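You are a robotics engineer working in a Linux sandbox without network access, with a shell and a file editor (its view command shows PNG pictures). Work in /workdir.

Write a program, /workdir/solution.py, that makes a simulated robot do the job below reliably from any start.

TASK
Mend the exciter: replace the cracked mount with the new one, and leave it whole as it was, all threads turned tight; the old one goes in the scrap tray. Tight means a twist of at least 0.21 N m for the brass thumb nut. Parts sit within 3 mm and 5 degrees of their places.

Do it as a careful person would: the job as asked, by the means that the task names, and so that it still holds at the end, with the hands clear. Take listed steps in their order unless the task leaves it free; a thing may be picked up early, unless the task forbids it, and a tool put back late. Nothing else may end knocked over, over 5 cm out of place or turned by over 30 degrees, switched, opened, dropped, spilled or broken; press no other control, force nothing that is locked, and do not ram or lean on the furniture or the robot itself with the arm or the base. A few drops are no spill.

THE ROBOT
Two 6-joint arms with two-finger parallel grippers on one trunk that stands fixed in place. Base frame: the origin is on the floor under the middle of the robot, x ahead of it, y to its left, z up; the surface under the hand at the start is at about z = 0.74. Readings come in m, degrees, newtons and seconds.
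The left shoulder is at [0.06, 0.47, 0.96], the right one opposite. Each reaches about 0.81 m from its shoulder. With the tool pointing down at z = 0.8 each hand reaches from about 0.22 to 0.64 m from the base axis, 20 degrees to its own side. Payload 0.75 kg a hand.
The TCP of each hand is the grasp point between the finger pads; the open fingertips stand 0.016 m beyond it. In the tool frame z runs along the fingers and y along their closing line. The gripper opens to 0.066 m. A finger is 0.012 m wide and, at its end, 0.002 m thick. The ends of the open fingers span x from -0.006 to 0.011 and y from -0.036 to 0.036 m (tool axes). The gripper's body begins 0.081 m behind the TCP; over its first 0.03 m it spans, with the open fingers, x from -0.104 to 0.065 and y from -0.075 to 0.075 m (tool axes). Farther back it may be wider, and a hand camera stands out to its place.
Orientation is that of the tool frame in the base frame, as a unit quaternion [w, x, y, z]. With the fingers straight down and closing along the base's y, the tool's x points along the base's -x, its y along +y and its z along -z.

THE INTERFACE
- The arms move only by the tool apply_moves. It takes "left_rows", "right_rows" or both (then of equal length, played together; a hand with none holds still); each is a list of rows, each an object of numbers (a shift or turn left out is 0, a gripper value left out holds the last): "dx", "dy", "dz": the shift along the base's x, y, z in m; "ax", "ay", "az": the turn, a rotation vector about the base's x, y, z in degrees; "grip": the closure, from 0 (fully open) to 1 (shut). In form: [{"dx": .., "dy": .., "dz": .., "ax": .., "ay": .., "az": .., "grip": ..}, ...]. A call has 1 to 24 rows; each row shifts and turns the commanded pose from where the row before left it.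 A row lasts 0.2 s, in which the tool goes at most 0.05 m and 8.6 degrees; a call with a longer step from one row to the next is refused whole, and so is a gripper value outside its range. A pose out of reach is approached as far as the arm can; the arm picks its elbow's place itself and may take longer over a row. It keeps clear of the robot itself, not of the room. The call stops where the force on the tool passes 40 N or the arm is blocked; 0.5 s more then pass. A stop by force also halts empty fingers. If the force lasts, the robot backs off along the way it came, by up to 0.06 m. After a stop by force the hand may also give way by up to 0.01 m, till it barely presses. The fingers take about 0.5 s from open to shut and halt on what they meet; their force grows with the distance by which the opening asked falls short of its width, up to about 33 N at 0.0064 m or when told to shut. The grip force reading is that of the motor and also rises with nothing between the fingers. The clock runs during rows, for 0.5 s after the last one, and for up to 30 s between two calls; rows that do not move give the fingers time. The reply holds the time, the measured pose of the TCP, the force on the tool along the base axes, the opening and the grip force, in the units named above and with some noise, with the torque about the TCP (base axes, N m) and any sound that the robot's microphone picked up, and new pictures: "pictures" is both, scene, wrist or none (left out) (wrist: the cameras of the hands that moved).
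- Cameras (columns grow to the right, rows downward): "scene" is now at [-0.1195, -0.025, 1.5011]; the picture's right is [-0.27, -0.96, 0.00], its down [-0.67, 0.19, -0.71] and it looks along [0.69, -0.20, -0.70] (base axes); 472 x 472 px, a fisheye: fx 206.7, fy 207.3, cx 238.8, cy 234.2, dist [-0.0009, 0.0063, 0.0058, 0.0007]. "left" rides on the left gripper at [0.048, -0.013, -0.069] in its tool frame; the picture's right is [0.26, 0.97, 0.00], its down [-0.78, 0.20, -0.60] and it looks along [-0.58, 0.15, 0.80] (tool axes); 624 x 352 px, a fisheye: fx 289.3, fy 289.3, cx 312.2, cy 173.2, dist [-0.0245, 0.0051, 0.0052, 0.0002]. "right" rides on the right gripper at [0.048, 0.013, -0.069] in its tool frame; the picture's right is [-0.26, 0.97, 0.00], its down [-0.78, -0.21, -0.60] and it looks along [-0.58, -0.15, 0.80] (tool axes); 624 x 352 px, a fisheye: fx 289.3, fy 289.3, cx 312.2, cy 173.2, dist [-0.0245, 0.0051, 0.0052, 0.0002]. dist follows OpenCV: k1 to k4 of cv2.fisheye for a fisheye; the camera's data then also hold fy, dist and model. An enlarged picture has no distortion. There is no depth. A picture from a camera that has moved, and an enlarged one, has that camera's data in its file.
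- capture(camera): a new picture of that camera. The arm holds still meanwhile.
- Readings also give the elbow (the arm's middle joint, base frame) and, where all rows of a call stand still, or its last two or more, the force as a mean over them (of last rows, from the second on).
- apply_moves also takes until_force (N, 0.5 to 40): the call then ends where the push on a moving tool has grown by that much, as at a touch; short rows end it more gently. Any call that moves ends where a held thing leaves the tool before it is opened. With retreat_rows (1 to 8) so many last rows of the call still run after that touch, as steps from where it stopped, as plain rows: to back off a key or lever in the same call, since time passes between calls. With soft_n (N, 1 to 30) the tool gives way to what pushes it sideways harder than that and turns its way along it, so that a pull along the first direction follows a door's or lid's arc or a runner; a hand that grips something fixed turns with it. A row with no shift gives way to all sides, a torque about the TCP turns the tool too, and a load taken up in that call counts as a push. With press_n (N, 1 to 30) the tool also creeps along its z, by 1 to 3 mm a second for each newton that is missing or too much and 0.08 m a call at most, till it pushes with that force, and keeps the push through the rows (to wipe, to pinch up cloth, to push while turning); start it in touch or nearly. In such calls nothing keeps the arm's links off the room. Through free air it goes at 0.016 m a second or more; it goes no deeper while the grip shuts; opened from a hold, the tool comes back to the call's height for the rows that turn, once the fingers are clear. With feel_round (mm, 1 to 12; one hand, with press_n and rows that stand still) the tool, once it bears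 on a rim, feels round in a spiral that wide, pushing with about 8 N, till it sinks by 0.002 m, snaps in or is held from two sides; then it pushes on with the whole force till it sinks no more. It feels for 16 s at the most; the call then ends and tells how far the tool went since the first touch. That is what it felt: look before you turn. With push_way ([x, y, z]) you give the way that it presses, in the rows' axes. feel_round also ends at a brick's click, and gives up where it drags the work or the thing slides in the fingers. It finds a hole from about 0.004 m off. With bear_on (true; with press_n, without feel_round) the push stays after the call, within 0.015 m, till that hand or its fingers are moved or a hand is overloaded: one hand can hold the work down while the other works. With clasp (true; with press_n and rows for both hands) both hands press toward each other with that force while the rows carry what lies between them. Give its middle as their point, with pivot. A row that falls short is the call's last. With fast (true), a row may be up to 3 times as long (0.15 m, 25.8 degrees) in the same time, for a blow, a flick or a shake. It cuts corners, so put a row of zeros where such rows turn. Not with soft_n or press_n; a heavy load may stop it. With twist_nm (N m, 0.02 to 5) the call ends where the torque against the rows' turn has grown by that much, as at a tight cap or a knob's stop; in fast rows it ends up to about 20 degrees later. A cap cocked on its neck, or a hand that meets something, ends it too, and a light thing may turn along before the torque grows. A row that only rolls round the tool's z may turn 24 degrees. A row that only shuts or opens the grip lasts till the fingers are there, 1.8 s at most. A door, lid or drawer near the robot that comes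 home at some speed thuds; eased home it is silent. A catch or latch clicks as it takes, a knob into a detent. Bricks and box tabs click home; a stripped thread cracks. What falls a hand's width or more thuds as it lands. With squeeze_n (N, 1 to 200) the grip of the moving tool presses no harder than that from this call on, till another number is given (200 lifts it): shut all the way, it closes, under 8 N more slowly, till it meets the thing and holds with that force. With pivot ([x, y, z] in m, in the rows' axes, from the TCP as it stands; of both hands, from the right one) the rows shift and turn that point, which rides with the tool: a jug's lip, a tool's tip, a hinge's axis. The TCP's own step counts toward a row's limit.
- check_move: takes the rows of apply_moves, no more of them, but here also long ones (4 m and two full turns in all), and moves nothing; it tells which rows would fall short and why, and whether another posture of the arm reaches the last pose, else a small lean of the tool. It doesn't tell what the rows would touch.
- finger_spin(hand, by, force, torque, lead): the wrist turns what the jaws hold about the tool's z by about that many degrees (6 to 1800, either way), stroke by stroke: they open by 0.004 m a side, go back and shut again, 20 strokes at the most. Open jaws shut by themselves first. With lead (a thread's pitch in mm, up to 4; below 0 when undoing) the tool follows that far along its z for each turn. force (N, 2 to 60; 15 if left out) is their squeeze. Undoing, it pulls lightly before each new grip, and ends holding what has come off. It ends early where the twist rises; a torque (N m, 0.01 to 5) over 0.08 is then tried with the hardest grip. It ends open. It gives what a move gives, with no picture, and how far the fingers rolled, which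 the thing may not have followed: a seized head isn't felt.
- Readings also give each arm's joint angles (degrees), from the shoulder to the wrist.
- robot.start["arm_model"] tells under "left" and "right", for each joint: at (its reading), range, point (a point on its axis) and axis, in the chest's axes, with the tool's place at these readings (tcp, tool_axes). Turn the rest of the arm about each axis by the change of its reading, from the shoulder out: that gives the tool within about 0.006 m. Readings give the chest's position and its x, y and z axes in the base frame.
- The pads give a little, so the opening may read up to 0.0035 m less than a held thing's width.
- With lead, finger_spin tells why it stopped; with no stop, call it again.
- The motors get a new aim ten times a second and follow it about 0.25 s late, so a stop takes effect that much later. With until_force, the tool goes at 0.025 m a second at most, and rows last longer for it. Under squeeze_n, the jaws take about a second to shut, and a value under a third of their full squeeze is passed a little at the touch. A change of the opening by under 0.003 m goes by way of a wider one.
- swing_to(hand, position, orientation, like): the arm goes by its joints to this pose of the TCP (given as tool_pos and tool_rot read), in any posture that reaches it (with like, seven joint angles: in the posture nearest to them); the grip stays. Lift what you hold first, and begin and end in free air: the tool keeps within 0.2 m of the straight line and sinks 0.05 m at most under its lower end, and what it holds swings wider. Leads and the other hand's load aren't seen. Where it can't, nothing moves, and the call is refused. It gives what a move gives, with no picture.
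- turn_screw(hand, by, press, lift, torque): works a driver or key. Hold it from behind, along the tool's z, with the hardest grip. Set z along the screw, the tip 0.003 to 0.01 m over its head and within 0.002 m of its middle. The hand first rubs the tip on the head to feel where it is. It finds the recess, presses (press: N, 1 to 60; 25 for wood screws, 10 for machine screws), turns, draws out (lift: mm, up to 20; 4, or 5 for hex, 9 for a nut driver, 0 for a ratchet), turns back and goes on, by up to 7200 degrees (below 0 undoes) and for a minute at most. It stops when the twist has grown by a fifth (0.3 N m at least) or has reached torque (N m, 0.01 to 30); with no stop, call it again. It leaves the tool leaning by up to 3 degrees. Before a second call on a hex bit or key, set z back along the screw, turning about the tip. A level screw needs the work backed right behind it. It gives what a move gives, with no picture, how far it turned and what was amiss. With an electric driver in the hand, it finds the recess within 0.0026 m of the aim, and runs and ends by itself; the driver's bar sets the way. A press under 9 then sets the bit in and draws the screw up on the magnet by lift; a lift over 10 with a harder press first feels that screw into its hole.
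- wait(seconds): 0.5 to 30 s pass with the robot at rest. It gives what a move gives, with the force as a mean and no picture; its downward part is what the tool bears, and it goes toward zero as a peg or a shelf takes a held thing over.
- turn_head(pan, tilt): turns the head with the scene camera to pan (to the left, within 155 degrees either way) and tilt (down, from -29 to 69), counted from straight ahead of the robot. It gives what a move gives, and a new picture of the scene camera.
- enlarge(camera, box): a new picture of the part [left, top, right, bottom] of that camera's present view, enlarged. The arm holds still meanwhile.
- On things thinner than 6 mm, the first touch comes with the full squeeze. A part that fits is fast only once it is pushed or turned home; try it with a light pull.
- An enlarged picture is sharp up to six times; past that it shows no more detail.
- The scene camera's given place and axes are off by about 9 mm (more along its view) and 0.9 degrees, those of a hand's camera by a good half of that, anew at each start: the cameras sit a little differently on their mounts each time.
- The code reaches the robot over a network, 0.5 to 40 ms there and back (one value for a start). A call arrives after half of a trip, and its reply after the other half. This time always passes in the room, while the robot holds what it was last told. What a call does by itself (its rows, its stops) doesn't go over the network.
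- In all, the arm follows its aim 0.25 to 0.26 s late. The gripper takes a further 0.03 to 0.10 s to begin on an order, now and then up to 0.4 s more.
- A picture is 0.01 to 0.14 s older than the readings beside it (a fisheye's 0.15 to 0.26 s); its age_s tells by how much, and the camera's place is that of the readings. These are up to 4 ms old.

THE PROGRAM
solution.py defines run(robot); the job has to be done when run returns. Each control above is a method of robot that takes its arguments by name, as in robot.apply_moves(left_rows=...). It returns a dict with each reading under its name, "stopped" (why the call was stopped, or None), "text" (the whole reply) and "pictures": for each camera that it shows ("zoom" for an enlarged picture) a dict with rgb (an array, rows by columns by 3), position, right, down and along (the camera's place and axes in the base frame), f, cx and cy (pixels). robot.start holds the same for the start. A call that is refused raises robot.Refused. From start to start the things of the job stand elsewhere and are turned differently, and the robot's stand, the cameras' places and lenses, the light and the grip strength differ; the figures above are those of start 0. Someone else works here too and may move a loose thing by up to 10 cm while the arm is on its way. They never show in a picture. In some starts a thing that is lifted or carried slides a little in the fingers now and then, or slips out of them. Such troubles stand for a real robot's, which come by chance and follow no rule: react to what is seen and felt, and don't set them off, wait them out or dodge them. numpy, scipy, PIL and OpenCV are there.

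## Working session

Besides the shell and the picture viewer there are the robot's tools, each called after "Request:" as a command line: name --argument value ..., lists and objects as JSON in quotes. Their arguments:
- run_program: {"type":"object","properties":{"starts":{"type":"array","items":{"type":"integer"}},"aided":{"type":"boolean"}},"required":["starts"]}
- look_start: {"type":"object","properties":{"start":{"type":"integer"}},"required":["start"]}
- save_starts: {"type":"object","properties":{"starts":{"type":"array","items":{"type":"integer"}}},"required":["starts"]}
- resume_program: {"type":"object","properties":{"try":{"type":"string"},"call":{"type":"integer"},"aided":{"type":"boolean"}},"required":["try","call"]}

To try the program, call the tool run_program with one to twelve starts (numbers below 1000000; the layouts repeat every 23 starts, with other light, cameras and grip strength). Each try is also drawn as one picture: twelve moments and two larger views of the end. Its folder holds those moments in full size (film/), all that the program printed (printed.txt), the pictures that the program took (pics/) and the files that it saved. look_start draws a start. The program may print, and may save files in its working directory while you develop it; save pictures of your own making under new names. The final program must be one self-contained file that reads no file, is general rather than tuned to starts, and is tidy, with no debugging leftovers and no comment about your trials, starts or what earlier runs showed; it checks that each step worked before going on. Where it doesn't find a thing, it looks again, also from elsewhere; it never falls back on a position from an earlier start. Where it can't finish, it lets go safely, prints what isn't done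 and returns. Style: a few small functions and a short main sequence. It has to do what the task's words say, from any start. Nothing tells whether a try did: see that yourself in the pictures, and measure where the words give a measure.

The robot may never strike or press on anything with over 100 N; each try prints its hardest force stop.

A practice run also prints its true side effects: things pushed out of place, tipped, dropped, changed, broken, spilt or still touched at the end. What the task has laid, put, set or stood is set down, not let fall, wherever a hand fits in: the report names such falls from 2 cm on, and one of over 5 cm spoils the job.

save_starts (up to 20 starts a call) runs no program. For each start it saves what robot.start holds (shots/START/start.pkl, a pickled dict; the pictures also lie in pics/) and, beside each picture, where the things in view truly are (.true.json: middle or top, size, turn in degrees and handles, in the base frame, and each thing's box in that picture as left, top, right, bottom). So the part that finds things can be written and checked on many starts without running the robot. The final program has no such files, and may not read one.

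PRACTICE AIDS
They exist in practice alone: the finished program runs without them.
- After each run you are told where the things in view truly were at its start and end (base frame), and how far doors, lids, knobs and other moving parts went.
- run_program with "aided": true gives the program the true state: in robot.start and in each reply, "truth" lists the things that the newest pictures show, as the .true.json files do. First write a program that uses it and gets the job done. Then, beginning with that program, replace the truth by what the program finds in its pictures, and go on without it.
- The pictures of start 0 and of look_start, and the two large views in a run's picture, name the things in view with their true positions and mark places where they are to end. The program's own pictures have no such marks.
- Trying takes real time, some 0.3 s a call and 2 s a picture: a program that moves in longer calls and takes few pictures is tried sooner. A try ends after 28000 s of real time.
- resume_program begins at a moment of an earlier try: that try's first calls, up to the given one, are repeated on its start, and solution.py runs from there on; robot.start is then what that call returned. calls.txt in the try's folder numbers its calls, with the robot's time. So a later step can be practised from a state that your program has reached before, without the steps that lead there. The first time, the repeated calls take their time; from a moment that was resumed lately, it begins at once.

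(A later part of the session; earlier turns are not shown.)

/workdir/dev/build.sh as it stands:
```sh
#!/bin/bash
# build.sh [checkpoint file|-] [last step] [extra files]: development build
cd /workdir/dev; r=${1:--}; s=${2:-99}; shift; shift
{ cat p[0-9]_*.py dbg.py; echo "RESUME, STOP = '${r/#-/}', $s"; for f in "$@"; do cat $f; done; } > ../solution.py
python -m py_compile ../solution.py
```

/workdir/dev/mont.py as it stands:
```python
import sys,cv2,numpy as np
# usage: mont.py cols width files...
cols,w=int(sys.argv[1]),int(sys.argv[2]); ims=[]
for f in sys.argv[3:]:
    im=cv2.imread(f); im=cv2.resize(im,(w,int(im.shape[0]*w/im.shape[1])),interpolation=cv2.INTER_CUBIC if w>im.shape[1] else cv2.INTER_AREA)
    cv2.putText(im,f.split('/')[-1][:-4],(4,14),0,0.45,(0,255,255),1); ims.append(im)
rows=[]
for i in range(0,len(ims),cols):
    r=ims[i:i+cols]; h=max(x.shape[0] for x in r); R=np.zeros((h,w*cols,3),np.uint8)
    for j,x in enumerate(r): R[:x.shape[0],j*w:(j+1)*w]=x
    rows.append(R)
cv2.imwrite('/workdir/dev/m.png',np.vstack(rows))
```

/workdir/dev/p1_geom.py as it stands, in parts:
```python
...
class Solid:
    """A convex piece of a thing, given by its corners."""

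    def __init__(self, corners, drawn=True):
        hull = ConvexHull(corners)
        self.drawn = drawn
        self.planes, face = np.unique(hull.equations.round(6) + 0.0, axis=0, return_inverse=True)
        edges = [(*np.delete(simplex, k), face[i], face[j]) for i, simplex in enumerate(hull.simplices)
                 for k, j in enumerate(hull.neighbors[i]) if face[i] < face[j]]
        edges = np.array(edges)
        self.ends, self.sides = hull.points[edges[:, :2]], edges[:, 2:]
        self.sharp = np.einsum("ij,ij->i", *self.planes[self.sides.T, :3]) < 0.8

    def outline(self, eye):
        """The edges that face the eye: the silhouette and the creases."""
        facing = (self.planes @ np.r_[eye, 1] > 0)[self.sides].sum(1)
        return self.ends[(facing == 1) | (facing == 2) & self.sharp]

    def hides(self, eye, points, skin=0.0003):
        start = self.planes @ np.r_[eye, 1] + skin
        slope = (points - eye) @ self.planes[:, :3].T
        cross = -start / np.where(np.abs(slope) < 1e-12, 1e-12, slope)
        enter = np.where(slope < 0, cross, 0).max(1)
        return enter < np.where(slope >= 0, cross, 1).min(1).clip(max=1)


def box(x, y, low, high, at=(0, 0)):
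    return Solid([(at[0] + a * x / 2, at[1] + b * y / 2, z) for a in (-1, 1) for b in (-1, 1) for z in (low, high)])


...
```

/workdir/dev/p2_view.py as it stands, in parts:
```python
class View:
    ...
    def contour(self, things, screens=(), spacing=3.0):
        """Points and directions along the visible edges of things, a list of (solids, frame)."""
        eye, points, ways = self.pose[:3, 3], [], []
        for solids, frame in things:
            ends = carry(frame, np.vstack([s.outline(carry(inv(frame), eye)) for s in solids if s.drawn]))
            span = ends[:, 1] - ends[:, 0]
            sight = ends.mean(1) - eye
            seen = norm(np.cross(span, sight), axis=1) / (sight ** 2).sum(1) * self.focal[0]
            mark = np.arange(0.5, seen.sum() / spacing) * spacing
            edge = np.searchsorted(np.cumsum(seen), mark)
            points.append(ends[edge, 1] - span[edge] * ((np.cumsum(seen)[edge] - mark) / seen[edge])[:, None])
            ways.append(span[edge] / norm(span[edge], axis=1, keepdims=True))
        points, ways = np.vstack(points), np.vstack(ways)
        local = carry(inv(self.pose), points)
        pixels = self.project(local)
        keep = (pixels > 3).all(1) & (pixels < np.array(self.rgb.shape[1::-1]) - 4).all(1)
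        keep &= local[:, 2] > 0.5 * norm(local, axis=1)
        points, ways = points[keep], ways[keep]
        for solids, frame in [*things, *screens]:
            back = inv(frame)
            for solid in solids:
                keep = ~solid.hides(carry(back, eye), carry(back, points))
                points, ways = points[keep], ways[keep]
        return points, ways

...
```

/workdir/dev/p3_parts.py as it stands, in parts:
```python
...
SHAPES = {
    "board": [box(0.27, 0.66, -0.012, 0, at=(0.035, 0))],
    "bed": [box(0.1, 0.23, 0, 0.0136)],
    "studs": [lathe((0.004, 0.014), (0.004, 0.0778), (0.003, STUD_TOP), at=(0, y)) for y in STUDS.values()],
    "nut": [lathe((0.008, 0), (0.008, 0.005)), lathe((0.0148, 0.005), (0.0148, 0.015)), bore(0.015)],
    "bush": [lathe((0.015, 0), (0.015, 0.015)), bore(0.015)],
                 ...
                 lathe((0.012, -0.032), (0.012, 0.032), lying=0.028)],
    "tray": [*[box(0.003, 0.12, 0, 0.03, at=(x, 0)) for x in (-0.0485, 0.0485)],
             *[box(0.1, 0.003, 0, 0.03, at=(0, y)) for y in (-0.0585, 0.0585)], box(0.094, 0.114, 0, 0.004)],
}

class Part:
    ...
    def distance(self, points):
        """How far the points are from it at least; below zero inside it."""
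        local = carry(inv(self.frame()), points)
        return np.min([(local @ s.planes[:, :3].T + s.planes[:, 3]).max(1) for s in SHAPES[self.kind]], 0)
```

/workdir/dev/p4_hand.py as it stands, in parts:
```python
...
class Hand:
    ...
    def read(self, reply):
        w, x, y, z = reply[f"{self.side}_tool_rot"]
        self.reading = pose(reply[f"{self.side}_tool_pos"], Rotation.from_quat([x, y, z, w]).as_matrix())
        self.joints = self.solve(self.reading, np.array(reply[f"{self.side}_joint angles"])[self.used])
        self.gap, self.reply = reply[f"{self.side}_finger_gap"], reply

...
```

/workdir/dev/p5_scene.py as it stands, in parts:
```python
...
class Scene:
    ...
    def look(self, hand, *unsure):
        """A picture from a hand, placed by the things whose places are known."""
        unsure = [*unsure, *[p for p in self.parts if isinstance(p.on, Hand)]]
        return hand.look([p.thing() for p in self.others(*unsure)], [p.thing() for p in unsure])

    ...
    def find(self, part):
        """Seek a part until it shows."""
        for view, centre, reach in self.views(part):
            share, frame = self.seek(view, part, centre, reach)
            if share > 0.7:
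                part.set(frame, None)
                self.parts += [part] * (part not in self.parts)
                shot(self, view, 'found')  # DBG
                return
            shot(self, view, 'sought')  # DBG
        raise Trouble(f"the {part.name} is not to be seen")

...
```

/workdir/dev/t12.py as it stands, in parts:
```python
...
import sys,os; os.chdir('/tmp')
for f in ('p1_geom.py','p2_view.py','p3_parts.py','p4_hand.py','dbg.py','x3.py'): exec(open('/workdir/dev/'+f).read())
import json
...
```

View /workdir/dev/m.png

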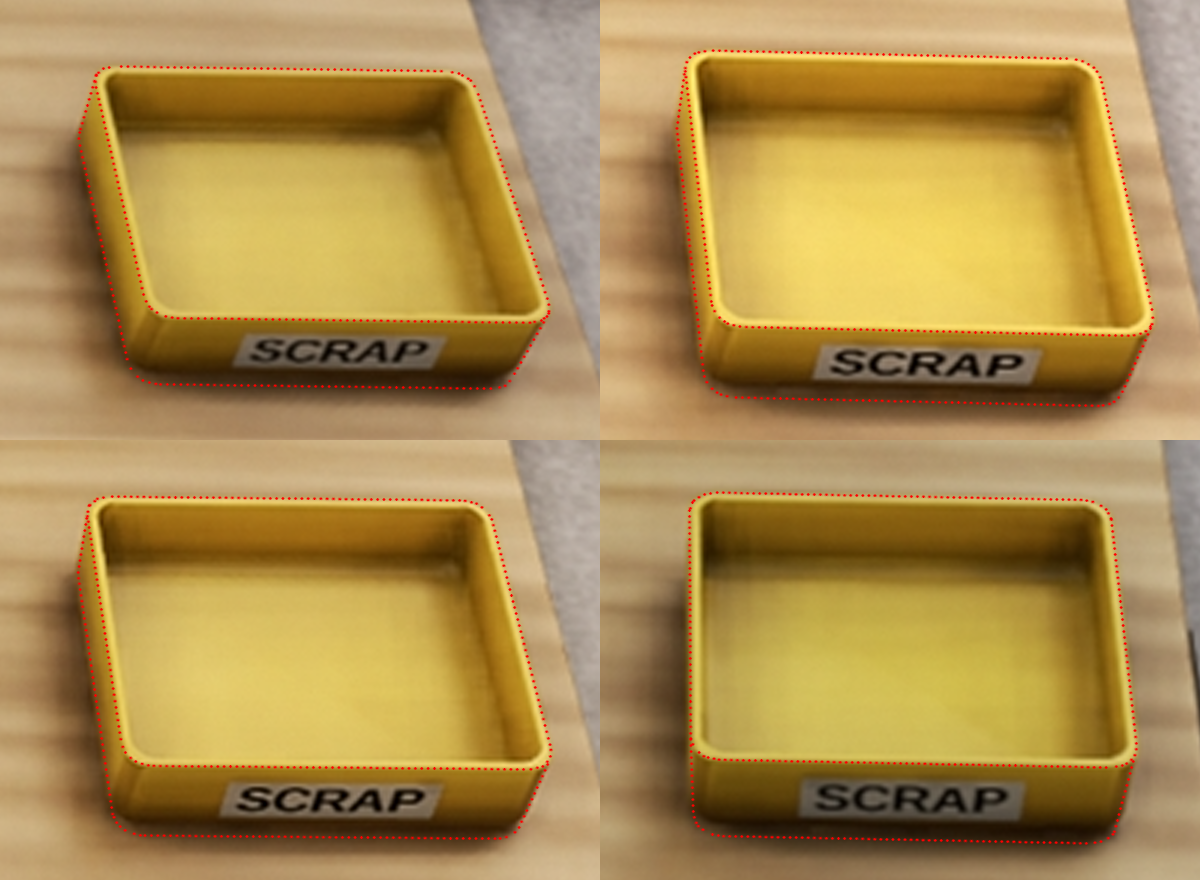

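```bash
cd /workdir/dev; python - <<'E'
import re
def sub(f,a,b):
    s=open(f).read(); assert s.count(a)==1,(f,a,s.count(a)); open(f,'w').write(s.replace(a,b))
sub('p1_geom.py','''    """A convex piece of a thing, given by its corners."""

    def __init__(self, corners, drawn=True):
        hull = ConvexHull(corners)
        self.drawn = drawn
''','''    """A convex piece of a thing, given by its corners. A drawn one shows its edges, a firm one is in the way."""

    def __init__(self, corners, drawn=True, firm=True):
        hull = ConvexHull(corners)
        self.drawn, self.firm = drawn, firm
''')
sub('p1_geom.py','''def box(x, y, low, high, at=(0, 0)):
    return Solid([(at[0] + a * x / 2, at[1] + b * y / 2, z) for a in (-1, 1) for b in (-1, 1) for z in (low, high)])
''','''def box(x, y, low, high, at=(0, 0), rounded=0, **kind):
    arc = rounded * (1 - np.array([(1, 0), (0.866, 0.5), (0.5, 0.866), (0, 1)]))
    return Solid([(at[0] + a * (x / 2 - dx), at[1] + b * (y / 2 - dy), z)
                  for a in (-1, 1) for b in (-1, 1) for dx, dy in arc for z in (low, high)], **kind)
''')
sub('p2_view.py','''            for solid in solids:
                keep''','''            for solid in [solid for solid in solids if solid.firm]:
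                keep''')
sub('p3_parts.py','''    "tray": [*[box(0.003, 0.12, 0, 0.03, at=(x, 0)) for x in (-0.0485, 0.0485)],
             *[box(0.1, 0.003, 0, 0.03, at=(0, y)) for y in (-0.0585, 0.0585)], box(0.094, 0.114, 0, 0.004)],
''','''    "tray": [box(0.1, 0.12, 0.001, 0.03, rounded=0.0075, firm=False), box(0.094, 0.114, 0, 0.004, drawn=False),
             *[box(0.003, 0.11, 0, 0.03, at=(x, 0), drawn=False) for x in (-0.0485, 0.0485)],
             *[box(0.09, 0.003, 0, 0.03, at=(0, y), drawn=False) for y in (-0.0585, 0.0585)]],
''')
sub('p3_parts.py','''for s in SHAPES[self.kind]], 0)''','''for s in SHAPES[self.kind] if s.firm], 0)''')
sub('p5_scene.py','''        unsure = [*unsure, *[p for p in self.parts if isinstance(p.on, Hand)]]''','''        unsure = [p for p in self.parts if p in unsure or isinstance(p.on, Hand)]''')
sub('p5_scene.py','if share > 0.7:','if share > 0.68:')
E
cat > ed.py <<'E'
def sub(f,a,b):
    f='/workdir/dev/'+f; s=open(f).read(); assert s.count(a)==1,(f,a,s.count(a)); open(f,'w').write(s.replace(a,b))
E
./build.sh
```

```text
(no output)
```

Request:
run_program --starts '[0,11,12,5]' --aided true

```text
start 0: the program ran to its end; ended at 607 s after 324 calls; force stops 3, the hardest at 40 N; side effects: none; picture: runs/027_start0/film.png
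truly, at the start (base frame, m): exciter bed middle [0.495, -0.085, 0.791], turned -90.0 degrees; motor platform middle [0.495, -0.085, 0.817], turned -90.0 degrees; mount middle [0.381, 0.117, 0.759], turned -5.0 degrees; top bush middle [0.495, -0.007, 0.805], turned -90.0 degrees; mount middle [0.495, -0.163, 0.778], turned -90.0 degrees; top bush middle [0.495, -0.163, 0.805], turned -90.0 degrees; brass thumb nut middle [0.495, -0.007, 0.82], turned -90.0 degrees; brass thumb nut middle [0.495, -0.163, 0.82], turned -90.0 degrees; cracked mount middle [0.495, -0.007, 0.778], turned -90.0 degrees; scrap tray top [0.47, -0.33, 0.756], turned -90.0 degrees; scrap tray middle [0.47, -0.33, 0.767], turned -90.0 degrees; exciter repair board middle [0.53, -0.085, 0.746], turned -90.0 degrees
truly, at the end (base frame, m): exciter bed middle [0.465, 0.015, 0.791], turned -81.0 degrees; motor platform middle [0.465, 0.014, 0.817], turned -81.0 degrees; mount middle [0.375, 0.117, 0.758], turned -5.0 degrees; top bush middle [0.453, 0.092, 0.805], turned -67.0 degrees; mount middle [0.477, -0.063, 0.778], turned -81.0 degrees; top bush middle [0.402, -0.002, 0.759], turned -92.0 degrees; brass thumb nut middle [0.453, 0.092, 0.827], turned 111.0 degrees; cracked mount middle [0.452, 0.092, 0.778], turned -81.0 degrees; scrap tray top [0.47, -0.33, 0.756], turned -90.0 degrees; exciter repair board middle [0.53, -0.085, 0.746], turned -90.0 degrees; scrap tray middle [0.47, -0.33, 0.767], turned -90.0 degrees; exciter leaflet middle [0.785, -0.052, 0.873], turned -90.0 degrees; red t-shirt middle [0.786, 0.285, 0.751]
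TROUBLE take_off the left nut does not come up
TROUBLE take_off the left hand was stopped in row 6 (left hand): the force on the tool passed its limit at 
TROUBLE take_off the left hand was stopped in row 5 (left hand): the force on the tool passed its limit at 
TROUBLE take_off the left hand was stopped in row 5 (left hand): the force on the tool passed its limit at 
TROUBLE take_off the left hand was stopped in row 7 (left hand): the held thing left the tool; the commande
FAILED take off the left nut                 ~~~~~~~^^^^^^^^^^^^^^
  File "solution.py", line 1137, in attempt
    raise Trouble(trouble)
<run_path>.Trouble: the left hand was stopped in row 7 (left hand): the held thing left the tool; the commanded pose is now the measured one

start 11: the program ran to its end; ended at 1159 s after 597 calls; force stops 1, the hardest at 40 N; side effects: ex motor is still touched; picture: runs/027_start11/film.png
truly, at the start (base frame, m): exciter bed middle [0.495, 0.015, 0.791], turned -90.0 degrees; motor platform middle [0.495, 0.015, 0.817], turned -90.0 degrees; mount middle [0.436, 0.271, 0.764], turned 131.0 degrees; top bush middle [0.495, 0.093, 0.805], turned -90.0 degrees; mount middle [0.495, -0.063, 0.778], turned -90.0 degrees; top bush middle [0.495, -0.063, 0.805], turned -90.0 degrees; brass thumb nut middle [0.495, 0.093, 0.82], turned -90.0 degrees; brass thumb nut middle [0.495, -0.063, 0.82], turned -90.0 degrees; cracked mount middle [0.495, 0.093, 0.778], turned -90.0 degrees; scrap tray top [0.47, -0.23, 0.756], turned -90.0 degrees; scrap tray middle [0.47, -0.23, 0.767], turned -90.0 degrees; exciter repair board middle [0.53, 0.015, 0.746], turned -90.0 degrees
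truly, at the end (base frame, m): exciter bed middle [0.504, 0.01, 0.791], turned -92.0 degrees; motor platform middle [0.505, 0.01, 0.881], turned -93.0 degrees; mount middle [0.508, 0.087, 0.778], turned 107.0 degrees; top bush middle [0.437, 0.185, 0.759], turned -87.0 degrees; mount middle [0.5, -0.068, 0.778], turned -93.0 degrees; top bush middle [0.587, -0.242, 0.759], turned -110.0 degrees; brass thumb nut middle [0.499, 0.196, 0.759], turned -146.0 degrees; brass thumb nut middle [0.575, -0.174, 0.759], turned 55.0 degrees; cracked mount middle [0.472, -0.229, 0.768], turned -70.0 degrees; scrap tray top [0.471, -0.23, 0.756], turned -90.0 degrees; exciter repair board middle [0.53, 0.015, 0.746], turned -90.0 degrees; scrap tray middle [0.471, -0.23, 0.767], turned -90.0 degrees; exciter leaflet middle [0.789, -0.023, 0.873], turned -88.0 degrees
TROUBLE scrap the left hand was stopped in row 10 (left hand): the held thing left the tool; the command
TROUBLE put_on the left hand was stopped in row 10 (left hand): the force on the tool passed its limit at
TROUBLE put_on the bed is not where it was
TROUBLE put_on the bed is not where it was
TROUBLE put_on the bed is not where it was
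TROUBLE put_on the bed is not where it was
TROUBLE put_on the bed is not where it was
FAILED put on the platform TEP', k, words); result = attempt(scene, *step); dump(scene, k, result)
                                     ~~~~~~~^^^^^^^^^^^^^^
  File "solution.py", line 1137, in attempt
    raise Trouble(trouble)
<run_path>.Trouble: the bed is not where it was

start 12: the program ran to its end; ended at 1334 s after 664 calls; force stops 1, the hardest at 40 N; side effects: ex motor is still touched; picture: runs/027_start12/film.png
truly, at the start (base frame, m): exciter bed middle [0.553, 0.139, 0.791], turned -91.0 degrees; motor platform middle [0.553, 0.139, 0.817], turned -91.0 degrees; mount middle [0.48, 0.4, 0.764], turned 108.0 degrees; top bush middle [0.554, 0.217, 0.805], turned -91.0 degrees; mount middle [0.552, 0.061, 0.778], turned -91.0 degrees; top bush middle [0.552, 0.061, 0.805], turned -91.0 degrees; brass thumb nut middle [0.554, 0.217, 0.82], turned -91.0 degrees; brass thumb nut middle [0.552, 0.061, 0.82], turned -91.0 degrees; cracked mount middle [0.554, 0.217, 0.778], turned -91.0 degrees; scrap tray top [0.523, -0.106, 0.756], turned -91.0 degrees; scrap tray middle [0.523, -0.106, 0.767], turned -91.0 degrees; exciter repair board middle [0.588, 0.138, 0.746], turned -91.0 degrees
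truly, at the end (base frame, m): exciter bed middle [0.555, 0.138, 0.791], turned -92.0 degrees; motor platform middle [0.556, 0.139, 0.884], turned -92.0 degrees; mount middle [0.558, 0.216, 0.778], turned 72.0 degrees; top bush middle [0.567, 0.286, 0.759], turned -114.0 degrees; mount middle [0.553, 0.06, 0.778], turned -92.0 degrees; top bush middle [0.638, 0.436, 0.759], turned -39.0 degrees; brass thumb nut middle [0.548, 0.437, 0.759], turned -135.0 degrees; brass thumb nut middle [0.52, 0.307, 0.759], turned -61.0 degrees; cracked mount middle [0.527, -0.104, 0.768], turned -169.0 degrees; scrap tray top [0.524, -0.105, 0.756], turned -91.0 degrees; exciter repair board middle [0.588, 0.138, 0.746], turned -91.0 degrees; scrap tray middle [0.524, -0.105, 0.767], turned -91.0 degrees; exciter leaflet middle [0.845, 0.115, 0.873], turned -90.0 degrees
TROUBLE find the tray is not to be seen
TROUBLE put_on the left hand was stopped in row 10 (left hand): the force on the tool passed its limit at
TROUBLE put_on the left hand was stopped in row 9 (left hand): the held thing left the tool; the commande
TROUBLE put_on the bed is not where it was
TROUBLE put_on the bed is not where it was
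TROUBLE put_on the bed is not where it was
TROUBLE put_on the bed is not where it was
FAILED put on the platform TEP', k, words); result = attempt(scene, *step); dump(scene, k, result)
                                     ~~~~~~~^^^^^^^^^^^^^^
  File "solution.py", line 1137, in attempt
    raise Trouble(trouble)
<run_path>.Trouble: the bed is not where it was

start 5: the program ran to its end; ended at 961 s after 496 calls; force stops 0; side effects: none; picture: runs/027_start5/film.png
truly, at the start (base frame, m): exciter bed middle [0.49, 0.025, 0.791], turned -91.0 degrees; motor platform middle [0.49, 0.025, 0.817], turned -91.0 degrees; mount middle [0.423, 0.294, 0.764], turned 13.0 degrees; top bush middle [0.492, 0.103, 0.805], turned -91.0 degrees; mount middle [0.489, -0.053, 0.778], turned -91.0 degrees; top bush middle [0.489, -0.053, 0.805], turned -91.0 degrees; brass thumb nut middle [0.492, 0.103, 0.82], turned -91.0 degrees; brass thumb nut middle [0.489, -0.053, 0.82], turned -91.0 degrees; cracked mount middle [0.492, 0.103, 0.778], turned -91.0 degrees; scrap tray top [0.46, -0.219, 0.756], turned -91.0 degrees; exciter repair board middle [0.525, 0.024, 0.746], turned -91.0 degrees; scrap tray middle [0.46, -0.219, 0.767], turned -91.0 degrees
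truly, at the end (base frame, m): exciter bed middle [0.492, 0.025, 0.791], turned -92.0 degrees; motor platform middle [0.493, 0.024, 0.817], turned -92.0 degrees; mount middle [0.495, 0.102, 0.778], turned 14.0 degrees; top bush middle [0.495, 0.102, 0.805], turned -116.0 degrees; top bush middle [0.584, -0.246, 0.759], turned -112.0 degrees; brass thumb nut middle [0.456, 0.228, 0.759], turned -96.0 degrees; cracked mount middle [0.463, -0.219, 0.768], turned -67.0 degrees; scrap tray top [0.462, -0.219, 0.756], turned -91.0 degrees; exciter repair board middle [0.525, 0.024, 0.746], turned -91.0 degrees; scrap tray middle [0.462, -0.219, 0.767], turned -91.0 degrees; red t-shirt middle [0.786, 0.385, 0.751]; exciter leaflet middle [0.784, -0.018, 0.873], turned -91.0 degrees
TROUBLE put_on the left hand was stopped in row 13 (left hand): the held thing left the tool; the command
TROUBLE put_on the left nut is not where it was
TROUBLE put_on the left nut is not where it was
TROUBLE put_on the left nut is not where it was
TROUBLE put_on the left nut is not where it was
FAILED put on the left nut  k, words); result = attempt(scene, *step); dump(scene, k, result)
                                     ~~~~~~~^^^^^^^^^^^^^^
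  File "solution.py", line 1137, in attempt
    raise Trouble(trouble)
<run_path>.Trouble: the left nut is not where it was
```

```bash
cd /workdir; grep -n "STEP\|TROUBLE\|CHECK" runs/027_start5/notes.txt | grep -v CHECK; awk '/STEP 13/,/STEP 15/' runs/027_start5/notes.txt | grep -v "^   mv\|shot\|^look" | cut -c1-170 | head -120
```

```text
1:STEP 1 find the exciter
8:STEP 2 find the tray
20:STEP 3 find the new mount
27:STEP 4 undo the right nut
136:STEP 5 take off the right nut
172:STEP 6 take off the right bush
209:STEP 7 undo the left nut
320:STEP 8 take off the left nut
356:STEP 9 take off the left bush
393:STEP 10 take off the platform
428:STEP 11 find the cracked mount
434:STEP 12 put the cracked mount in the tray
508:STEP 13 put on the new mount
564:STEP 14 put on the platform
619:STEP 15 put on the left bush
675:STEP 16 put on the left nut
693:TROUBLE put_on the left hand was stopped in row 13 (left hand): the held thing left the tool; the commanded pose is now the measured one
709:TROUBLE put_on the left nut is not where it was
725:TROUBLE put_on the left nut is not where it was
741:TROUBLE put_on the left nut is not where it was
757:TROUBLE put_on the left nut is not where it was
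760:    note('STEP', k, words); result = attempt(scene, *step); dump(scene, k, result)
STEP 13 put on the new mount
PLAN new mount [-0.0 78.2 78.9] 1.04 left 15 -40.22 -39.60
  locate new mount [-2.5 -0.5 -0.1 -0.0 -0.0 0.0] -> [-75.0 267.3 -0.1] 0.96
  locate new mount [-0.3 0.0 -0.0 -0.0 -0.0 0.0] -> [-75.3 267.3 -0.1] 0.91
   settle 0 [-0.0 -0.2 -18.1 -0.0 0.3 -0.0]
   settle 1 [-0.7 0.3 -0.4 0.1 0.3 0.1]
at l tip [-74.5 267.0 13.3] z [11.6 -9.7] F [0.8 0.0 -0.7] Tz 0.01 gap 54.20 0.10 q6 -25.7 t 721.0 
shut l tip [-74.2 267.5 13.5] z [11.7 -9.4] F [0.5 -1.0 0.3] Tz -0.02 gap 38.10 32.90 q6 -25.0 t 722.4 
lifted l tip [-74.8 268.4 122.2] z [11.5 -9.2] F [-0.1 0.4 -7.9] Tz 0.03 gap 38.10 33.10 q6 -17.7 t 725.8 
  locate new mount [1.0 0.7 0.3 -0.0 -0.8 0.1] -> [-74.6 269.2 109.3] 0.88
  locate bed [0.4 0.1 0.0 -0.0 -0.0 -0.5] -> [0.6 0.3 -0.0] 0.88
  locate new mount [-0.1 0.0 -0.0 0.0 0.2 0.1] -> [-0.2 77.8 100.7] 0.89
  locate bed [0.2 -0.2 0.0 -0.0 -0.0 -0.1] -> [0.8 0.2 0.0] 0.83
  locate new mount [0.0 0.0 0.0 0.0 -0.1 0.1] -> [2.3 77.8 84.7] 0.91
   settle 0 [-0.7 0.3 -1.7 0.1 0.3 -0.4]
  WHERE [0.9 -0.4 5.7] [-0.3 0.1] 1.99 F [-11.5 9.4 -1.0] gap 38.10 737.10
  WHERE [-0.2 -0.6 -7.0] [-1.1 0.9] 1.49 F [8.3 -7.1 -1.2] gap 38.10 739.80
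  locate bed [1.1 -0.2 -0.1 0.0 -0.0 0.3] -> [1.8 -0.0 -0.1] 0.72
  locate new mount [-0.0 -0.0 -0.0 0.0 0.1 0.1] -> [1.2 77.6 71.8] 0.91
  WHERE [-0.9 -0.3 -7.2] [-1.0 0.9] 1.40 F [8.1 -7.0 -0.2] gap 38.10 740.60
  locate bed [0.0 0.0 -0.1 0.0 -0.0 0.1] -> [1.9 -0.0 -0.1] 0.65
  locate new mount [-0.0 -0.0 0.1 -0.1 -0.1 0.1] -> [2.3 77.6 14.1] 0.88
  WHERE [0.1 -0.4 -64.8] [-0.1 0.4] 1.23 F [-14.9 13.4 8.2] gap 38.10 745.50
  locate bed [0.2 -0.2 -0.1 0.0 -0.0 -0.0] -> [2.0 -0.2 -0.2] 0.74
  locate new mount [-0.1 -0.1 0.6 -0.1 -0.2 0.0] -> [2.2 77.7 14.4] 0.92
  GAUGE new mount 0.61
CHECKPOINT 13 calls 388 t 751.60
STEP 14 put on the platform
PLAN platform [2.0 -0.2 78.8] 14.81 left 25 -74.83 -90.26
  locate platform [0.7 0.4 -0.1 -0.0 -0.0 0.1] -> [104.8 188.0 0.2] 0.84
  locate platform [-0.1 1.0 0.2 -0.0 -0.0 0.0] -> [104.8 188.9 0.3] 0.68
   settle 0 [-0.8 0.6 -36.8 0.2 0.5 0.2]
   settle 1 [0.6 -0.3 -1.0 -0.3 -0.4 -0.2]
at l tip [104.1 189.3 25.3] z [6.1 -23.1] F [-11.6 4.6 -1.0] Tz 0.05 gap 56.00 0.00 q6 -65.9 t 770.8 
shut l tip [104.3 189.2 25.6] z [6.1 -23.1] F [-11.1 3.9 0.1] Tz 0.09 gap 41.40 33.20 q6 -65.9 t 772.2 
lifted l tip [104.0 190.0 147.3] z [-0.4 -21.0] F [-21.7 7.8 -8.6] Tz 0.08 gap 41.40 32.70 q6 -52.6 t 775.6 
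  locate platform [-0.1 0.0 1.0 -0.2 0.4 -0.1] -> [101.8 191.3 123.2] 0.75
  locate bed [-0.1 0.7 -0.0 0.0 -0.0 -0.2] -> [1.9 0.5 -0.2] 0.98
  locate platform [0.0 -0.0 -0.0 0.0 -0.0 -0.0] -> [0.2 2.0 100.1] 0.72
  locate bed [-0.1 0.0 0.0 -0.0 -0.0 -0.0] -> [1.8 0.5 -0.2] 0.98
  locate platform [-0.0 -0.4 0.0 -0.7 0.1 0.1] -> [-0.0 3.1 81.7] 0.69
   settle 3 [0.2 -0.1 1.3 -1.4 -1.5 -0.1]
  WHERE [-1.2 1.1 2.6] [1.5 -1.3] 0.07 F [5.5 -3.8 -5.5] gap 41.40 790.20
  WHERE [-1.2 1.8 -7.3] [1.4 -1.1] 0.04 F [13.7 -11.1 -2.9] gap 41.40 791.80
  locate bed [-0.2 0.0 0.0 0.0 -0.0 0.1] -> [1.6 0.5 -0.2] 0.99
  locate platform [0.1 -0.0 -0.0 -0.1 -0.2 -0.0] -> [0.9 2.2 71.5] 0.70
  WHERE [-0.7 1.7 -7.3] [1.3 -1.0] -0.05 F [12.8 -11.3 -4.3] gap 41.40 792.60
  locate bed [0.0 -0.6 0.0 -0.0 0.0 -0.0] -> [1.7 -0.1 -0.2] 0.94
  locate platform [0.1 0.0 -0.0 0.2 -0.1 -0.0] -> [1.8 0.4 39.1] 0.72
  WHERE [0.1 0.5 -39.7] [-0.0 -0.1] -0.05 F [3.4 -0.8 6.9] gap 41.40 796.50
  locate bed [0.4 -0.9 0.2 0.0 0.0 -0.2] -> [2.0 -1.0 -0.0] 0.77
  locate platform [0.1 0.2 0.2 0.0 -0.0 0.0] -> [2.1 -0.8 38.2] 0.74
  GAUGE platform 0.24
CHECKPOINT 14 calls 418 t 802.10
STEP 15 put on the left bush
```

```bash
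cd /workdir; sed -n '619,760p' runs/027_start5/notes.txt | cut -c1-200
```

```text
STEP 15 put on the left bush
PLAN left bush [2.9 77.0 79.0] 5.02 left 15 -23.49 -39.51
   mv l - short [0.0 0.1 -0.2 -0.0 -0.0 -0.0] ways [-1.0 1.0] dq [-28.2 48.2] q3 100 sag [-1.7 -0.3 0.0] fr [1.4 0.4 0.2] miss [1.1 -0.7 0.2 -0.0 -0.1 -0.0] 
   mv l - short [0.0 0.1 -0.2 -0.3 0.2 0.5] ways [1.0 1.0] dq [6.1 3.0] q3 103 sag [-1.6 -0.4 0.1] fr [1.4 0.4 0.2] miss [0.8 -0.0 0.4 0.1 0.0 0.3] 
look left [-0.6 -1.2 -0.2 0.2 -0.3 -0.2] 0.74
  locate left bush [-0.1 0.5 -0.0 -0.0 -0.0 0.0] -> [0.7 249.8 0.1] 0.96
  shot 73
   mv l - short [-0.1 -0.0 -0.1 -0.3 -0.2 -0.1] ways [1.0 0.0] dq [3.8 0.5] q3 103 sag [-1.7 -0.4 0.0] fr [1.4 0.4 0.2] miss [1.6 0.3 0.8 0.1 -0.4 -0.2] 
look left [-0.2 -0.6 -0.4 0.2 -0.2 -0.1] 0.78
  locate left bush [-0.1 -0.2 0.1 -0.0 -0.0 0.0] -> [0.6 249.7 0.2] 0.95
  shot 74
   settle 0 [1.6 0.5 -16.8 0.0 -0.3 -0.2]
   mv l - short [-0.0 0.1 0.0 0.1 0.1 -0.0] ways [1.0 0.0] dq [2.1 0.0] q3 103 sag [-1.6 -0.4 0.0] fr [1.4 0.4 0.2] miss [-1.0 0.4 -1.4 0.0 0.3 0.1] 
   settle 0 [-1.0 0.4 -1.4 0.0 0.3 0.1]
at l tip [1.6 249.2 6.6] z [13.9 -6.0] F [-1.7 0.2 3.4] Tz 0.05 gap 44.10 0.10 q6 3.0 t 818.5 
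shut l tip [1.6 249.4 6.2] z [13.9 -5.8] F [-1.4 1.7 6.4] Tz 0.03 gap 29.00 32.40 q6 3.5 t 819.9 
   mv l - short [0.0 0.1 -0.2 -0.2 -0.1 -0.1] ways [-1.0 -1.0] dq [-12.5 -4.1] q3 99 sag [-1.6 -0.4 -0.0] fr [1.4 0.4 0.2] miss [1.5 -0.5 0.7 0.1 -0.3 -0.2] 
lifted l tip [0.1 249.9 115.3] z [13.6 -5.8] F [-0.8 0.0 -6.9] Tz 0.02 gap 29.00 33.10 q6 4.0 t 823.3 
look left [2.2 0.0 0.5 0.1 0.0 0.1] 0.69
  locate left bush [0.2 0.5 -0.3 0.1 -0.4 0.0] -> [1.1 250.5 109.7] 0.82
  shot 75
   mv l - short [-0.2 -0.2 0.2 0.2 -0.2 -0.1] ways [1.0 -1.0] dq [16.9 -28.6] q3 71 sag [-1.7 -0.4 -0.1] fr [1.4 0.4 0.2] miss [0.8 0.6 1.4 -0.3 -0.1 0.1] 
   mv l S short [-0.0 0.0 0.5 -0.0 -0.6 0.1] ways [0.0 1.0] dq [-0.0 1.2] q3 72 sag [-1.7 -0.3 -0.2] fr [1.4 0.4 0.2] miss [-0.2 0.4 -2.5 0.3 0.4 0.1] 
look left [0.5 -0.2 0.8 0.1 0.1 -0.2] 0.71
  locate bed [-0.1 0.0 0.0 -0.0 0.0 -0.0] -> [2.0 -1.0 0.0] 0.69
  locate left bush [-0.1 -0.0 -0.3 -0.2 0.7 0.0] -> [3.6 76.6 100.9] 0.92
  shot 76
   mv l S short [0.1 -0.1 0.4 -0.1 -0.4 -0.1] ways [0.0 1.0] dq [0.1 3.2] q3 76 sag [-1.7 -0.2 -0.3] fr [1.4 0.5 0.3] miss [-0.5 0.1 -0.5 1.3 1.4 -0.2] 
look left [-0.1 0.5 -0.3 0.0 0.1 0.0] 0.74
  locate bed [0.0 -0.0 0.0 -0.0 -0.0 0.0] -> [2.0 -1.0 0.0] 0.70
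  locate left bush [0.0 0.0 0.0 0.1 -0.1 -0.0] -> [3.8 76.9 85.0] 0.92
  shot 77
   settle 0 [-0.3 -0.4 -2.0 1.2 1.5 -0.2]
  WHERE [0.9 -0.1 6.0] [-1.5 1.2] 0.99 F [5.7 -4.3 1.2] gap 28.00 835.00
   mv l - short [0.1 0.7 -0.3 -0.2 -0.0 0.4] ways [1.0 -1.0] dq [1.3 -1.4] q3 74 sag [-1.7 -0.2 -0.3] fr [1.4 0.5 0.3] miss [-0.0 -0.3 -5.7 0.3 0.3 0.2] 
  WHERE [0.1 0.2 -0.3] [-0.3 0.3] 0.54 F [-15.2 13.5 8.1] gap 28.00 837.80
  WHERE [0.3 0.6 -2.8] [-1.2 0.9] 0.67 F [2.1 -0.7 -0.3] gap 27.90 840.60
  WHERE [0.3 1.5 -8.0] [-1.7 1.3] 0.89 F [0.3 -0.4 -1.9] gap 27.90 843.40
look left [0.1 -0.7 0.1 0.1 0.1 0.1] 0.72
  locate bed [0.0 0.0 -0.0 0.0 -0.0 -0.0] -> [2.0 -1.0 -0.0] 0.66
  locate left bush [-1.5 0.8 0.1 4.1 7.6 0.0] -> [1.7 78.6 71.3] 0.91
  shot 78
  WHERE [-1.2 1.5 -7.7] [6.0 -2.6] 1.12 F [0.8 0.0 -3.3] gap 27.90 844.10
   mv l S short [0.1 0.5 0.1 -0.1 -0.4 0.0] ways [0.0 1.0] dq [-0.5 8.0] q3 85 sag [-1.7 -0.2 -0.3] fr [1.4 0.5 0.3] miss [-0.6 -0.3 -4.6 -0.0 -0.2 -0.2] 
look left [-0.7 -0.1 -0.2 -0.1 0.2 -0.0] 0.65
  locate bed [0.1 -0.0 -0.1 0.0 -0.0 -0.0] -> [2.1 -1.0 -0.1] 0.67
  locate left bush [-0.3 0.2 0.2 0.1 0.1 -0.0] -> [2.5 77.5 46.5] 0.85
  shot 79
  WHERE [-0.5 0.5 -32.4] [0.3 -0.1] 1.64 F [3.2 -3.4 7.0] gap 27.80 847.90
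   mv l - short [0.0 0.1 -0.1 -0.5 -0.1 0.5] ways [-1.0 -1.0] dq [-3.1 -1.1] q3 84 sag [-1.6 -0.2 -0.3] fr [1.4 0.5 0.3] miss [0.9 0.1 -0.5 0.1 -0.2 0.2] 
look left [0.2 -0.0 -0.3 0.0 -0.1 0.0] 0.69
  locate bed [-0.1 0.3 0.2 -0.0 -0.0 -0.0] -> [2.0 -0.7 0.0] 0.71
  locate left bush [-0.2 0.1 0.3 -0.0 -0.0 0.0] -> [2.8 77.4 46.3] 0.93
  GAUGE left bush 0.32
  shot 80
CHECKPOINT 15 calls 445 t 853.60
STEP 16 put on the left nut
PLAN left nut [2.9 77.3 79.0] 5.27 left 15 -30.65 -39.48
   mv l - short [-0.0 -0.0 0.1 0.0 -0.2 -0.1] ways [-1.0 -1.0] dq [-2.1 -1.5] q3 83 sag [-1.6 -0.2 -0.4] fr [1.4 0.5 0.2] miss [0.1 -0.2 0.1 -0.1 -0.1 -0.1] 
   mv l - short [0.0 0.0 -0.2 -0.2 0.2 0.2] ways [-1.0 1.0] dq [-6.6 9.4] q3 92 sag [-1.6 -0.2 -0.3] fr [1.4 0.5 0.3] miss [0.6 -0.3 1.0 0.1 -0.1 0.0] 
   mv l - short [-0.0 -0.1 -0.1 0.2 0.4 -0.4] ways [1.0 1.0] dq [5.7 2.9] q3 95 sag [-1.6 -0.3 -0.2] fr [1.4 0.5 0.2] miss [-0.8 0.2 0.6 0.1 0.3 -0.2] 
look left [1.1 1.0 0.1 0.0 0.0 -0.2] 0.75
  locate left nut [2.0 0.8 -0.1 -0.0 0.0 0.0] -> [1.5 181.8 -0.2] 0.93
  shot 81
   mv l - short [-0.0 0.1 -0.3 0.1 0.4 -0.1] ways [1.0 0.0] dq [3.4 0.5] q3 95 sag [-1.6 -0.3 -0.1] fr [1.4 0.5 0.2] miss [0.1 -0.2 0.0 0.1 0.2 -0.0] 
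look left [0.8 0.2 -0.1 -0.1 0.1 -0.0] 0.74
  locate left nut [0.8 0.2 -0.1 -0.0 -0.0 0.0] -> [2.3 182.0 -0.2] 0.87
  shot 82
   settle 0 [0.3 -0.0 -17.7 0.1 0.2 -0.0]
   mv l - short [-0.0 -0.0 0.0 0.3 0.2 -0.3] ways [1.0 -1.0] dq [2.3 -0.1] q3 95 sag [-1.6 -0.3 -0.1] fr [1.4 0.5 0.2] miss [-0.7 -0.0 -0.0 -0.1 0.2 -0.1] 
   settle 0 [-0.7 -0.0 -0.0 -0.1 0.2 -0.1]
at l tip [3.1 182.0 4.8] z [13.0 -7.5] F [-8.7 5.9 4.4] Tz 0.02 gap 43.70 0.10 q6 3.6 t 870.2 
shut l tip [2.8 181.6 4.6] z [12.8 -7.5] F [-11.8 7.0 3.2] Tz -0.04 gap 27.10 32.70 q6 3.6 t 871.5 
STOPPED stopped in row 13 (left hand): the held thing left the tool; the commanded pose is now the measured one
TROUBLE put_on the left hand was stopped in row 13 (left hand): the held thing left the tool; the commanded pose is now the measured one
   mv l - short [0.0 0.8 0.1 0.3 0.4 -0.2] ways [-1.0 -1.0] dq [-3.3 -2.8] q3 88 sag [-1.4 -0.2 0.0] fr [1.3 0.4 0.2] miss [-2.6 0.3 -7.8 0.4 1.2 -0.1] 
   mv l - short [-0.0 0.4 0.3 0.3 0.3 -0.3] ways [-1.0 -1.0] dq [-2.2 -3.5] q3 85 sag [-1.3 -0.2 0.1] fr [1.3 0.4 0.2] miss [-2.4 0.6 -5.8 0.4 1.0 -0.3] 
   mv l - short [-0.3 0.2 1.1 0.5 -0.6 -0.3] ways [-1.0 1.0] dq [-40.7 32.7] q3 118 sag [-1.3 0.1 -0.0] fr [1.3 0.5 0.2] miss [-2.4 0.1 -6.7 -0.3 0.8 0.0] 
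  seek left nut 0.41 0.59 [-44.5 204.5 3.7] 24.76
  seek left nut 0.43 0.57 [-40.4 200.0 3.0] 27.55
  seek left nut 0.45 0.84 [-39.1 202.5 15.2] 178.13
  seek left nut 0.45 0.87 [-42.6 201.2 -0.0] 0.00
  shot 83
PLAN left nut [2.9 77.3 79.0] 5.17 left 15 -31.16 -39.48
   mv l - short [0.0 -0.0 -0.5 0.2 0.0 -0.1] ways [1.0 -1.0] dq [38.1 -12.7] q3 104 sag [-1.3 -0.0 -0.0] fr [1.3 0.6 0.2] miss [2.1 -1.9 2.7 -0.4 -0.3 0.0] 
   mv l - short [-0.1 -0.3 -0.2 0.2 -0.3 -0.4] ways [1.0 1.0] dq [6.6 2.7] q3 107 sag [-1.3 -0.1 -0.1] fr [1.2 0.5 0.2] miss [2.7 -1.5 3.4 -0.4 -0.6 -0.2] 
look left [-0.1 0.1 0.1 0.0 0.1 -0.1] 0.78
  locate left nut [1.3 2.7 -0.0 -0.0 -0.0 -0.0] -> [-41.3 203.9 -0.0] 0.42
  locate left nut [1.4 2.9 -0.2 -0.0 -0.0 -0.1] -> [-41.3 204.1 -0.2] 0.44
  shot 84
TROUBLE put_on the left nut is not where it was
   mv l - short [0.2 -0.3 -0.1 -0.2 -0.1 0.1] ways [-1.0 -1.0] dq [-9.7 -5.8] q3 102 sag [-1.4 -0.1 -0.1] fr [1.3 0.5 0.2] miss [0.2 -1.6 3.3 -0.1 -0.5 -0.2] 
   mv l - short [0.1 -0.2 -0.2 0.1 0.1 -0.4] ways [-1.0 -1.0] dq [-2.0 -2.7] q3 99 sag [-1.5 -0.2 -0.1] fr [1.3 0.6 0.2] miss [0.5 -1.4 3.1 -0.2 -0.3 -0.4] 
   mv l - short [0.2 -0.0 -0.5 0.2 0.5 0.1] ways [-1.0 1.0] dq [-32.7 19.6] q3 118 sag [-1.5 -0.3 0.0] fr [1.3 0.5 0.3] miss [0.2 -1.7 3.0 -0.2 -0.1 -0.1] 
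  seek left nut 0.42 0.67 [-44.4 204.6 3.6] 25.51
  seek left nut 0.43 0.86 [-39.0 202.5 15.1] 178.01
  seek left nut 0.45 0.62 [-41.6 199.6 4.1] 26.70
  seek left nut 0.48 0.88 [-42.6 201.1 -0.0] 0.00
  shot 85
PLAN left nut [2.9 77.3 79.0] 5.18 left 15 -31.16 -39.48
   mv l - short [0.1 -0.1 0.3 -0.3 0.4 0.2] ways [1.0 -1.0] dq [38.0 -15.0] q3 104 sag [-1.5 -0.3 0.1] fr [1.3 0.5 0.2] miss [-2.5 1.6 -0.9 0.5 0.4 -0.1] 
   mv l - short [-0.0 0.1 -0.3 0.3 0.0 -0.7] ways [1.0 1.0] dq [6.2 3.6] q3 107 sag [-1.5 -0.3 0.1] fr [1.3 0.5 0.2] miss [1.5 -1.5 1.0 -0.2 -0.2 -0.4] 
look left [0.4 -0.2 0.1 0.1 0.1 -0.0] 0.83
  locate left nut [1.4 2.6 -0.0 -0.0 -0.0 -0.0] -> [-41.3 203.7 -0.0] 0.43
  locate left nut [1.4 2.9 -0.2 -0.0 -0.0 -0.0] -> [-41.2 204.0 -0.2] 0.46
  shot 86
TROUBLE put_on the left nut is not where it was
   mv l - short [0.1 -0.2 -0.3 -0.2 0.1 0.0] ways [-1.0 -1.0] dq [-9.6 -5.6] q3 102 sag [-1.6 -0.4 0.2] fr [1.3 0.5 0.2] miss [1.3 -0.7 3.0 -0.0 -0.4 -0.2] 
   mv l - short [-0.1 -0.1 -0.1 0.2 -0.1 -0.6] ways [-1.0 -1.0] dq [-2.2 -2.8] q3 99 sag [-1.6 -0.4 0.1] fr [1.3 0.5 0.2] miss [0.8 -0.6 1.6 -0.2 -0.2 -0.4] 
   mv l - short [0.2 -0.2 -0.1 0.0 0.0 0.1] ways [-1.0 1.0] dq [-32.4 19.2] q3 118 sag [-1.6 -0.5 0.2] fr [1.3 0.5 0.2] miss [-0.2 -0.9 1.1 -0.1 -0.2 -0.1] 
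  seek left nut 0.42 0.64 [-44.4 204.6 3.6] 25.58
  seek left nut 0.44 0.86 [-39.0 202.5 15.1] 178.01
  seek left nut 0.46 0.61 [-41.7 199.7 4.1] 26.68
  seek left nut 0.48 0.88 [-42.6 201.1 -0.0] 0.00
  shot 87
PLAN left nut [2.9 77.3 79.0] 5.18 left 15 -31.16 -39.48
   mv l - short [-0.1 -0.1 0.3 0.4 -0.4 -0.5] ways [1.0 -1.0] dq [37.9 -14.6] q3 104 sag [-1.6 -0.4 0.1] fr [1.3 0.5 0.2] miss [-0.7 0.5 -1.1 -0.2 0.0 -0.2] 
   mv l - short [-0.0 0.2 -0.0 -0.0 -0.1 -0.2] ways [1.0 1.0] dq [6.1 3.3] q3 107 sag [-1.6 -0.4 0.0] fr [1.3 0.5 0.3] miss [0.2 0.2 -1.2 0.1 0.0 -0.1] 
look left [0.3 -0.2 0.1 0.1 -0.0 0.0] 0.83
  locate left nut [1.4 2.8 -0.0 -0.0 -0.0 -0.0] -> [-41.2 203.8 -0.0] 0.47
  locate left nut [1.5 3.0 -0.2 -0.0 -0.0 -0.1] -> [-41.1 204.1 -0.2] 0.47
  shot 88
TROUBLE put_on the left nut is not where it was
   mv l - short [0.1 -0.1 -0.1 -0.5 -0.0 0.2] ways [-1.0 -1.0] dq [-9.4 -5.6] q3 102 sag [-1.6 -0.4 0.0] fr [1.3 0.5 0.3] miss [0.8 0.0 1.1 0.2 -0.4 -0.1] 
   mv l - short [-0.0 0.1 -0.3 -0.1 0.2 0.1] ways [-1.0 -1.0] dq [-2.3 -2.7] q3 99 sag [-1.6 -0.5 0.1] fr [1.3 0.5 0.3] miss [0.8 -0.1 0.7 0.0 -0.0 0.1] 
   mv l - short [0.0 0.1 -0.3 -0.0 0.2 0.2] ways [-1.0 1.0] dq [-32.7 19.6] q3 118 sag [-1.5 -0.5 0.1] fr [1.3 0.5 0.3] miss [0.7 -0.2 0.9 0.0 0.0 0.2] 
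  seek left nut 0.42 0.63 [-44.5 204.6 3.6] 25.90
  seek left nut 0.43 0.86 [-39.0 202.5 15.1] 177.93
  seek left nut 0.45 0.63 [-41.7 199.7 4.1] 26.70
  seek left nut 0.48 0.88 [-42.6 201.1 -0.0] 0.00
  shot 89
PLAN left nut [2.9 77.3 79.0] 5.18 left 15 -31.16 -39.48
   mv l - short [0.0 -0.2 0.5 -0.3 -0.4 0.2] ways [1.0 -1.0] dq [38.4 -15.0] q3 104 sag [-1.6 -0.4 0.0] fr [1.3 0.4 0.3] miss [-1.3 1.2 -0.9 0.1 -0.1 0.0] 
   mv l - short [0.0 0.1 0.1 -0.4 -0.0 0.5] ways [1.0 1.0] dq [6.0 3.4] q3 107 sag [-1.6 -0.4 0.0] fr [1.3 0.4 0.3] miss [-0.7 1.0 -1.7 0.3 0.1 0.1] 
look left [0.0 0.1 0.2 0.1 -0.0 -0.1] 0.84
  locate left nut [1.6 2.6 -0.0 -0.0 -0.0 -0.0] -> [-41.1 203.8 -0.0] 0.48
  locate left nut [1.6 2.7 -0.2 -0.0 -0.0 -0.0] -> [-41.0 203.9 -0.2] 0.47
  shot 90
TROUBLE put_on the left nut is not where it was
Traceback (most recent call last):
  File "solution.py", line 1224, in run
    note('STEP', k, words); result = attempt(scene, *step); dump(scene, k, result)
```

```bash
cd /workdir/runs/027_start5; python ../../dev/mont.py 2 624 s081* s082* s083* s084*
```

```text
(no output)
```

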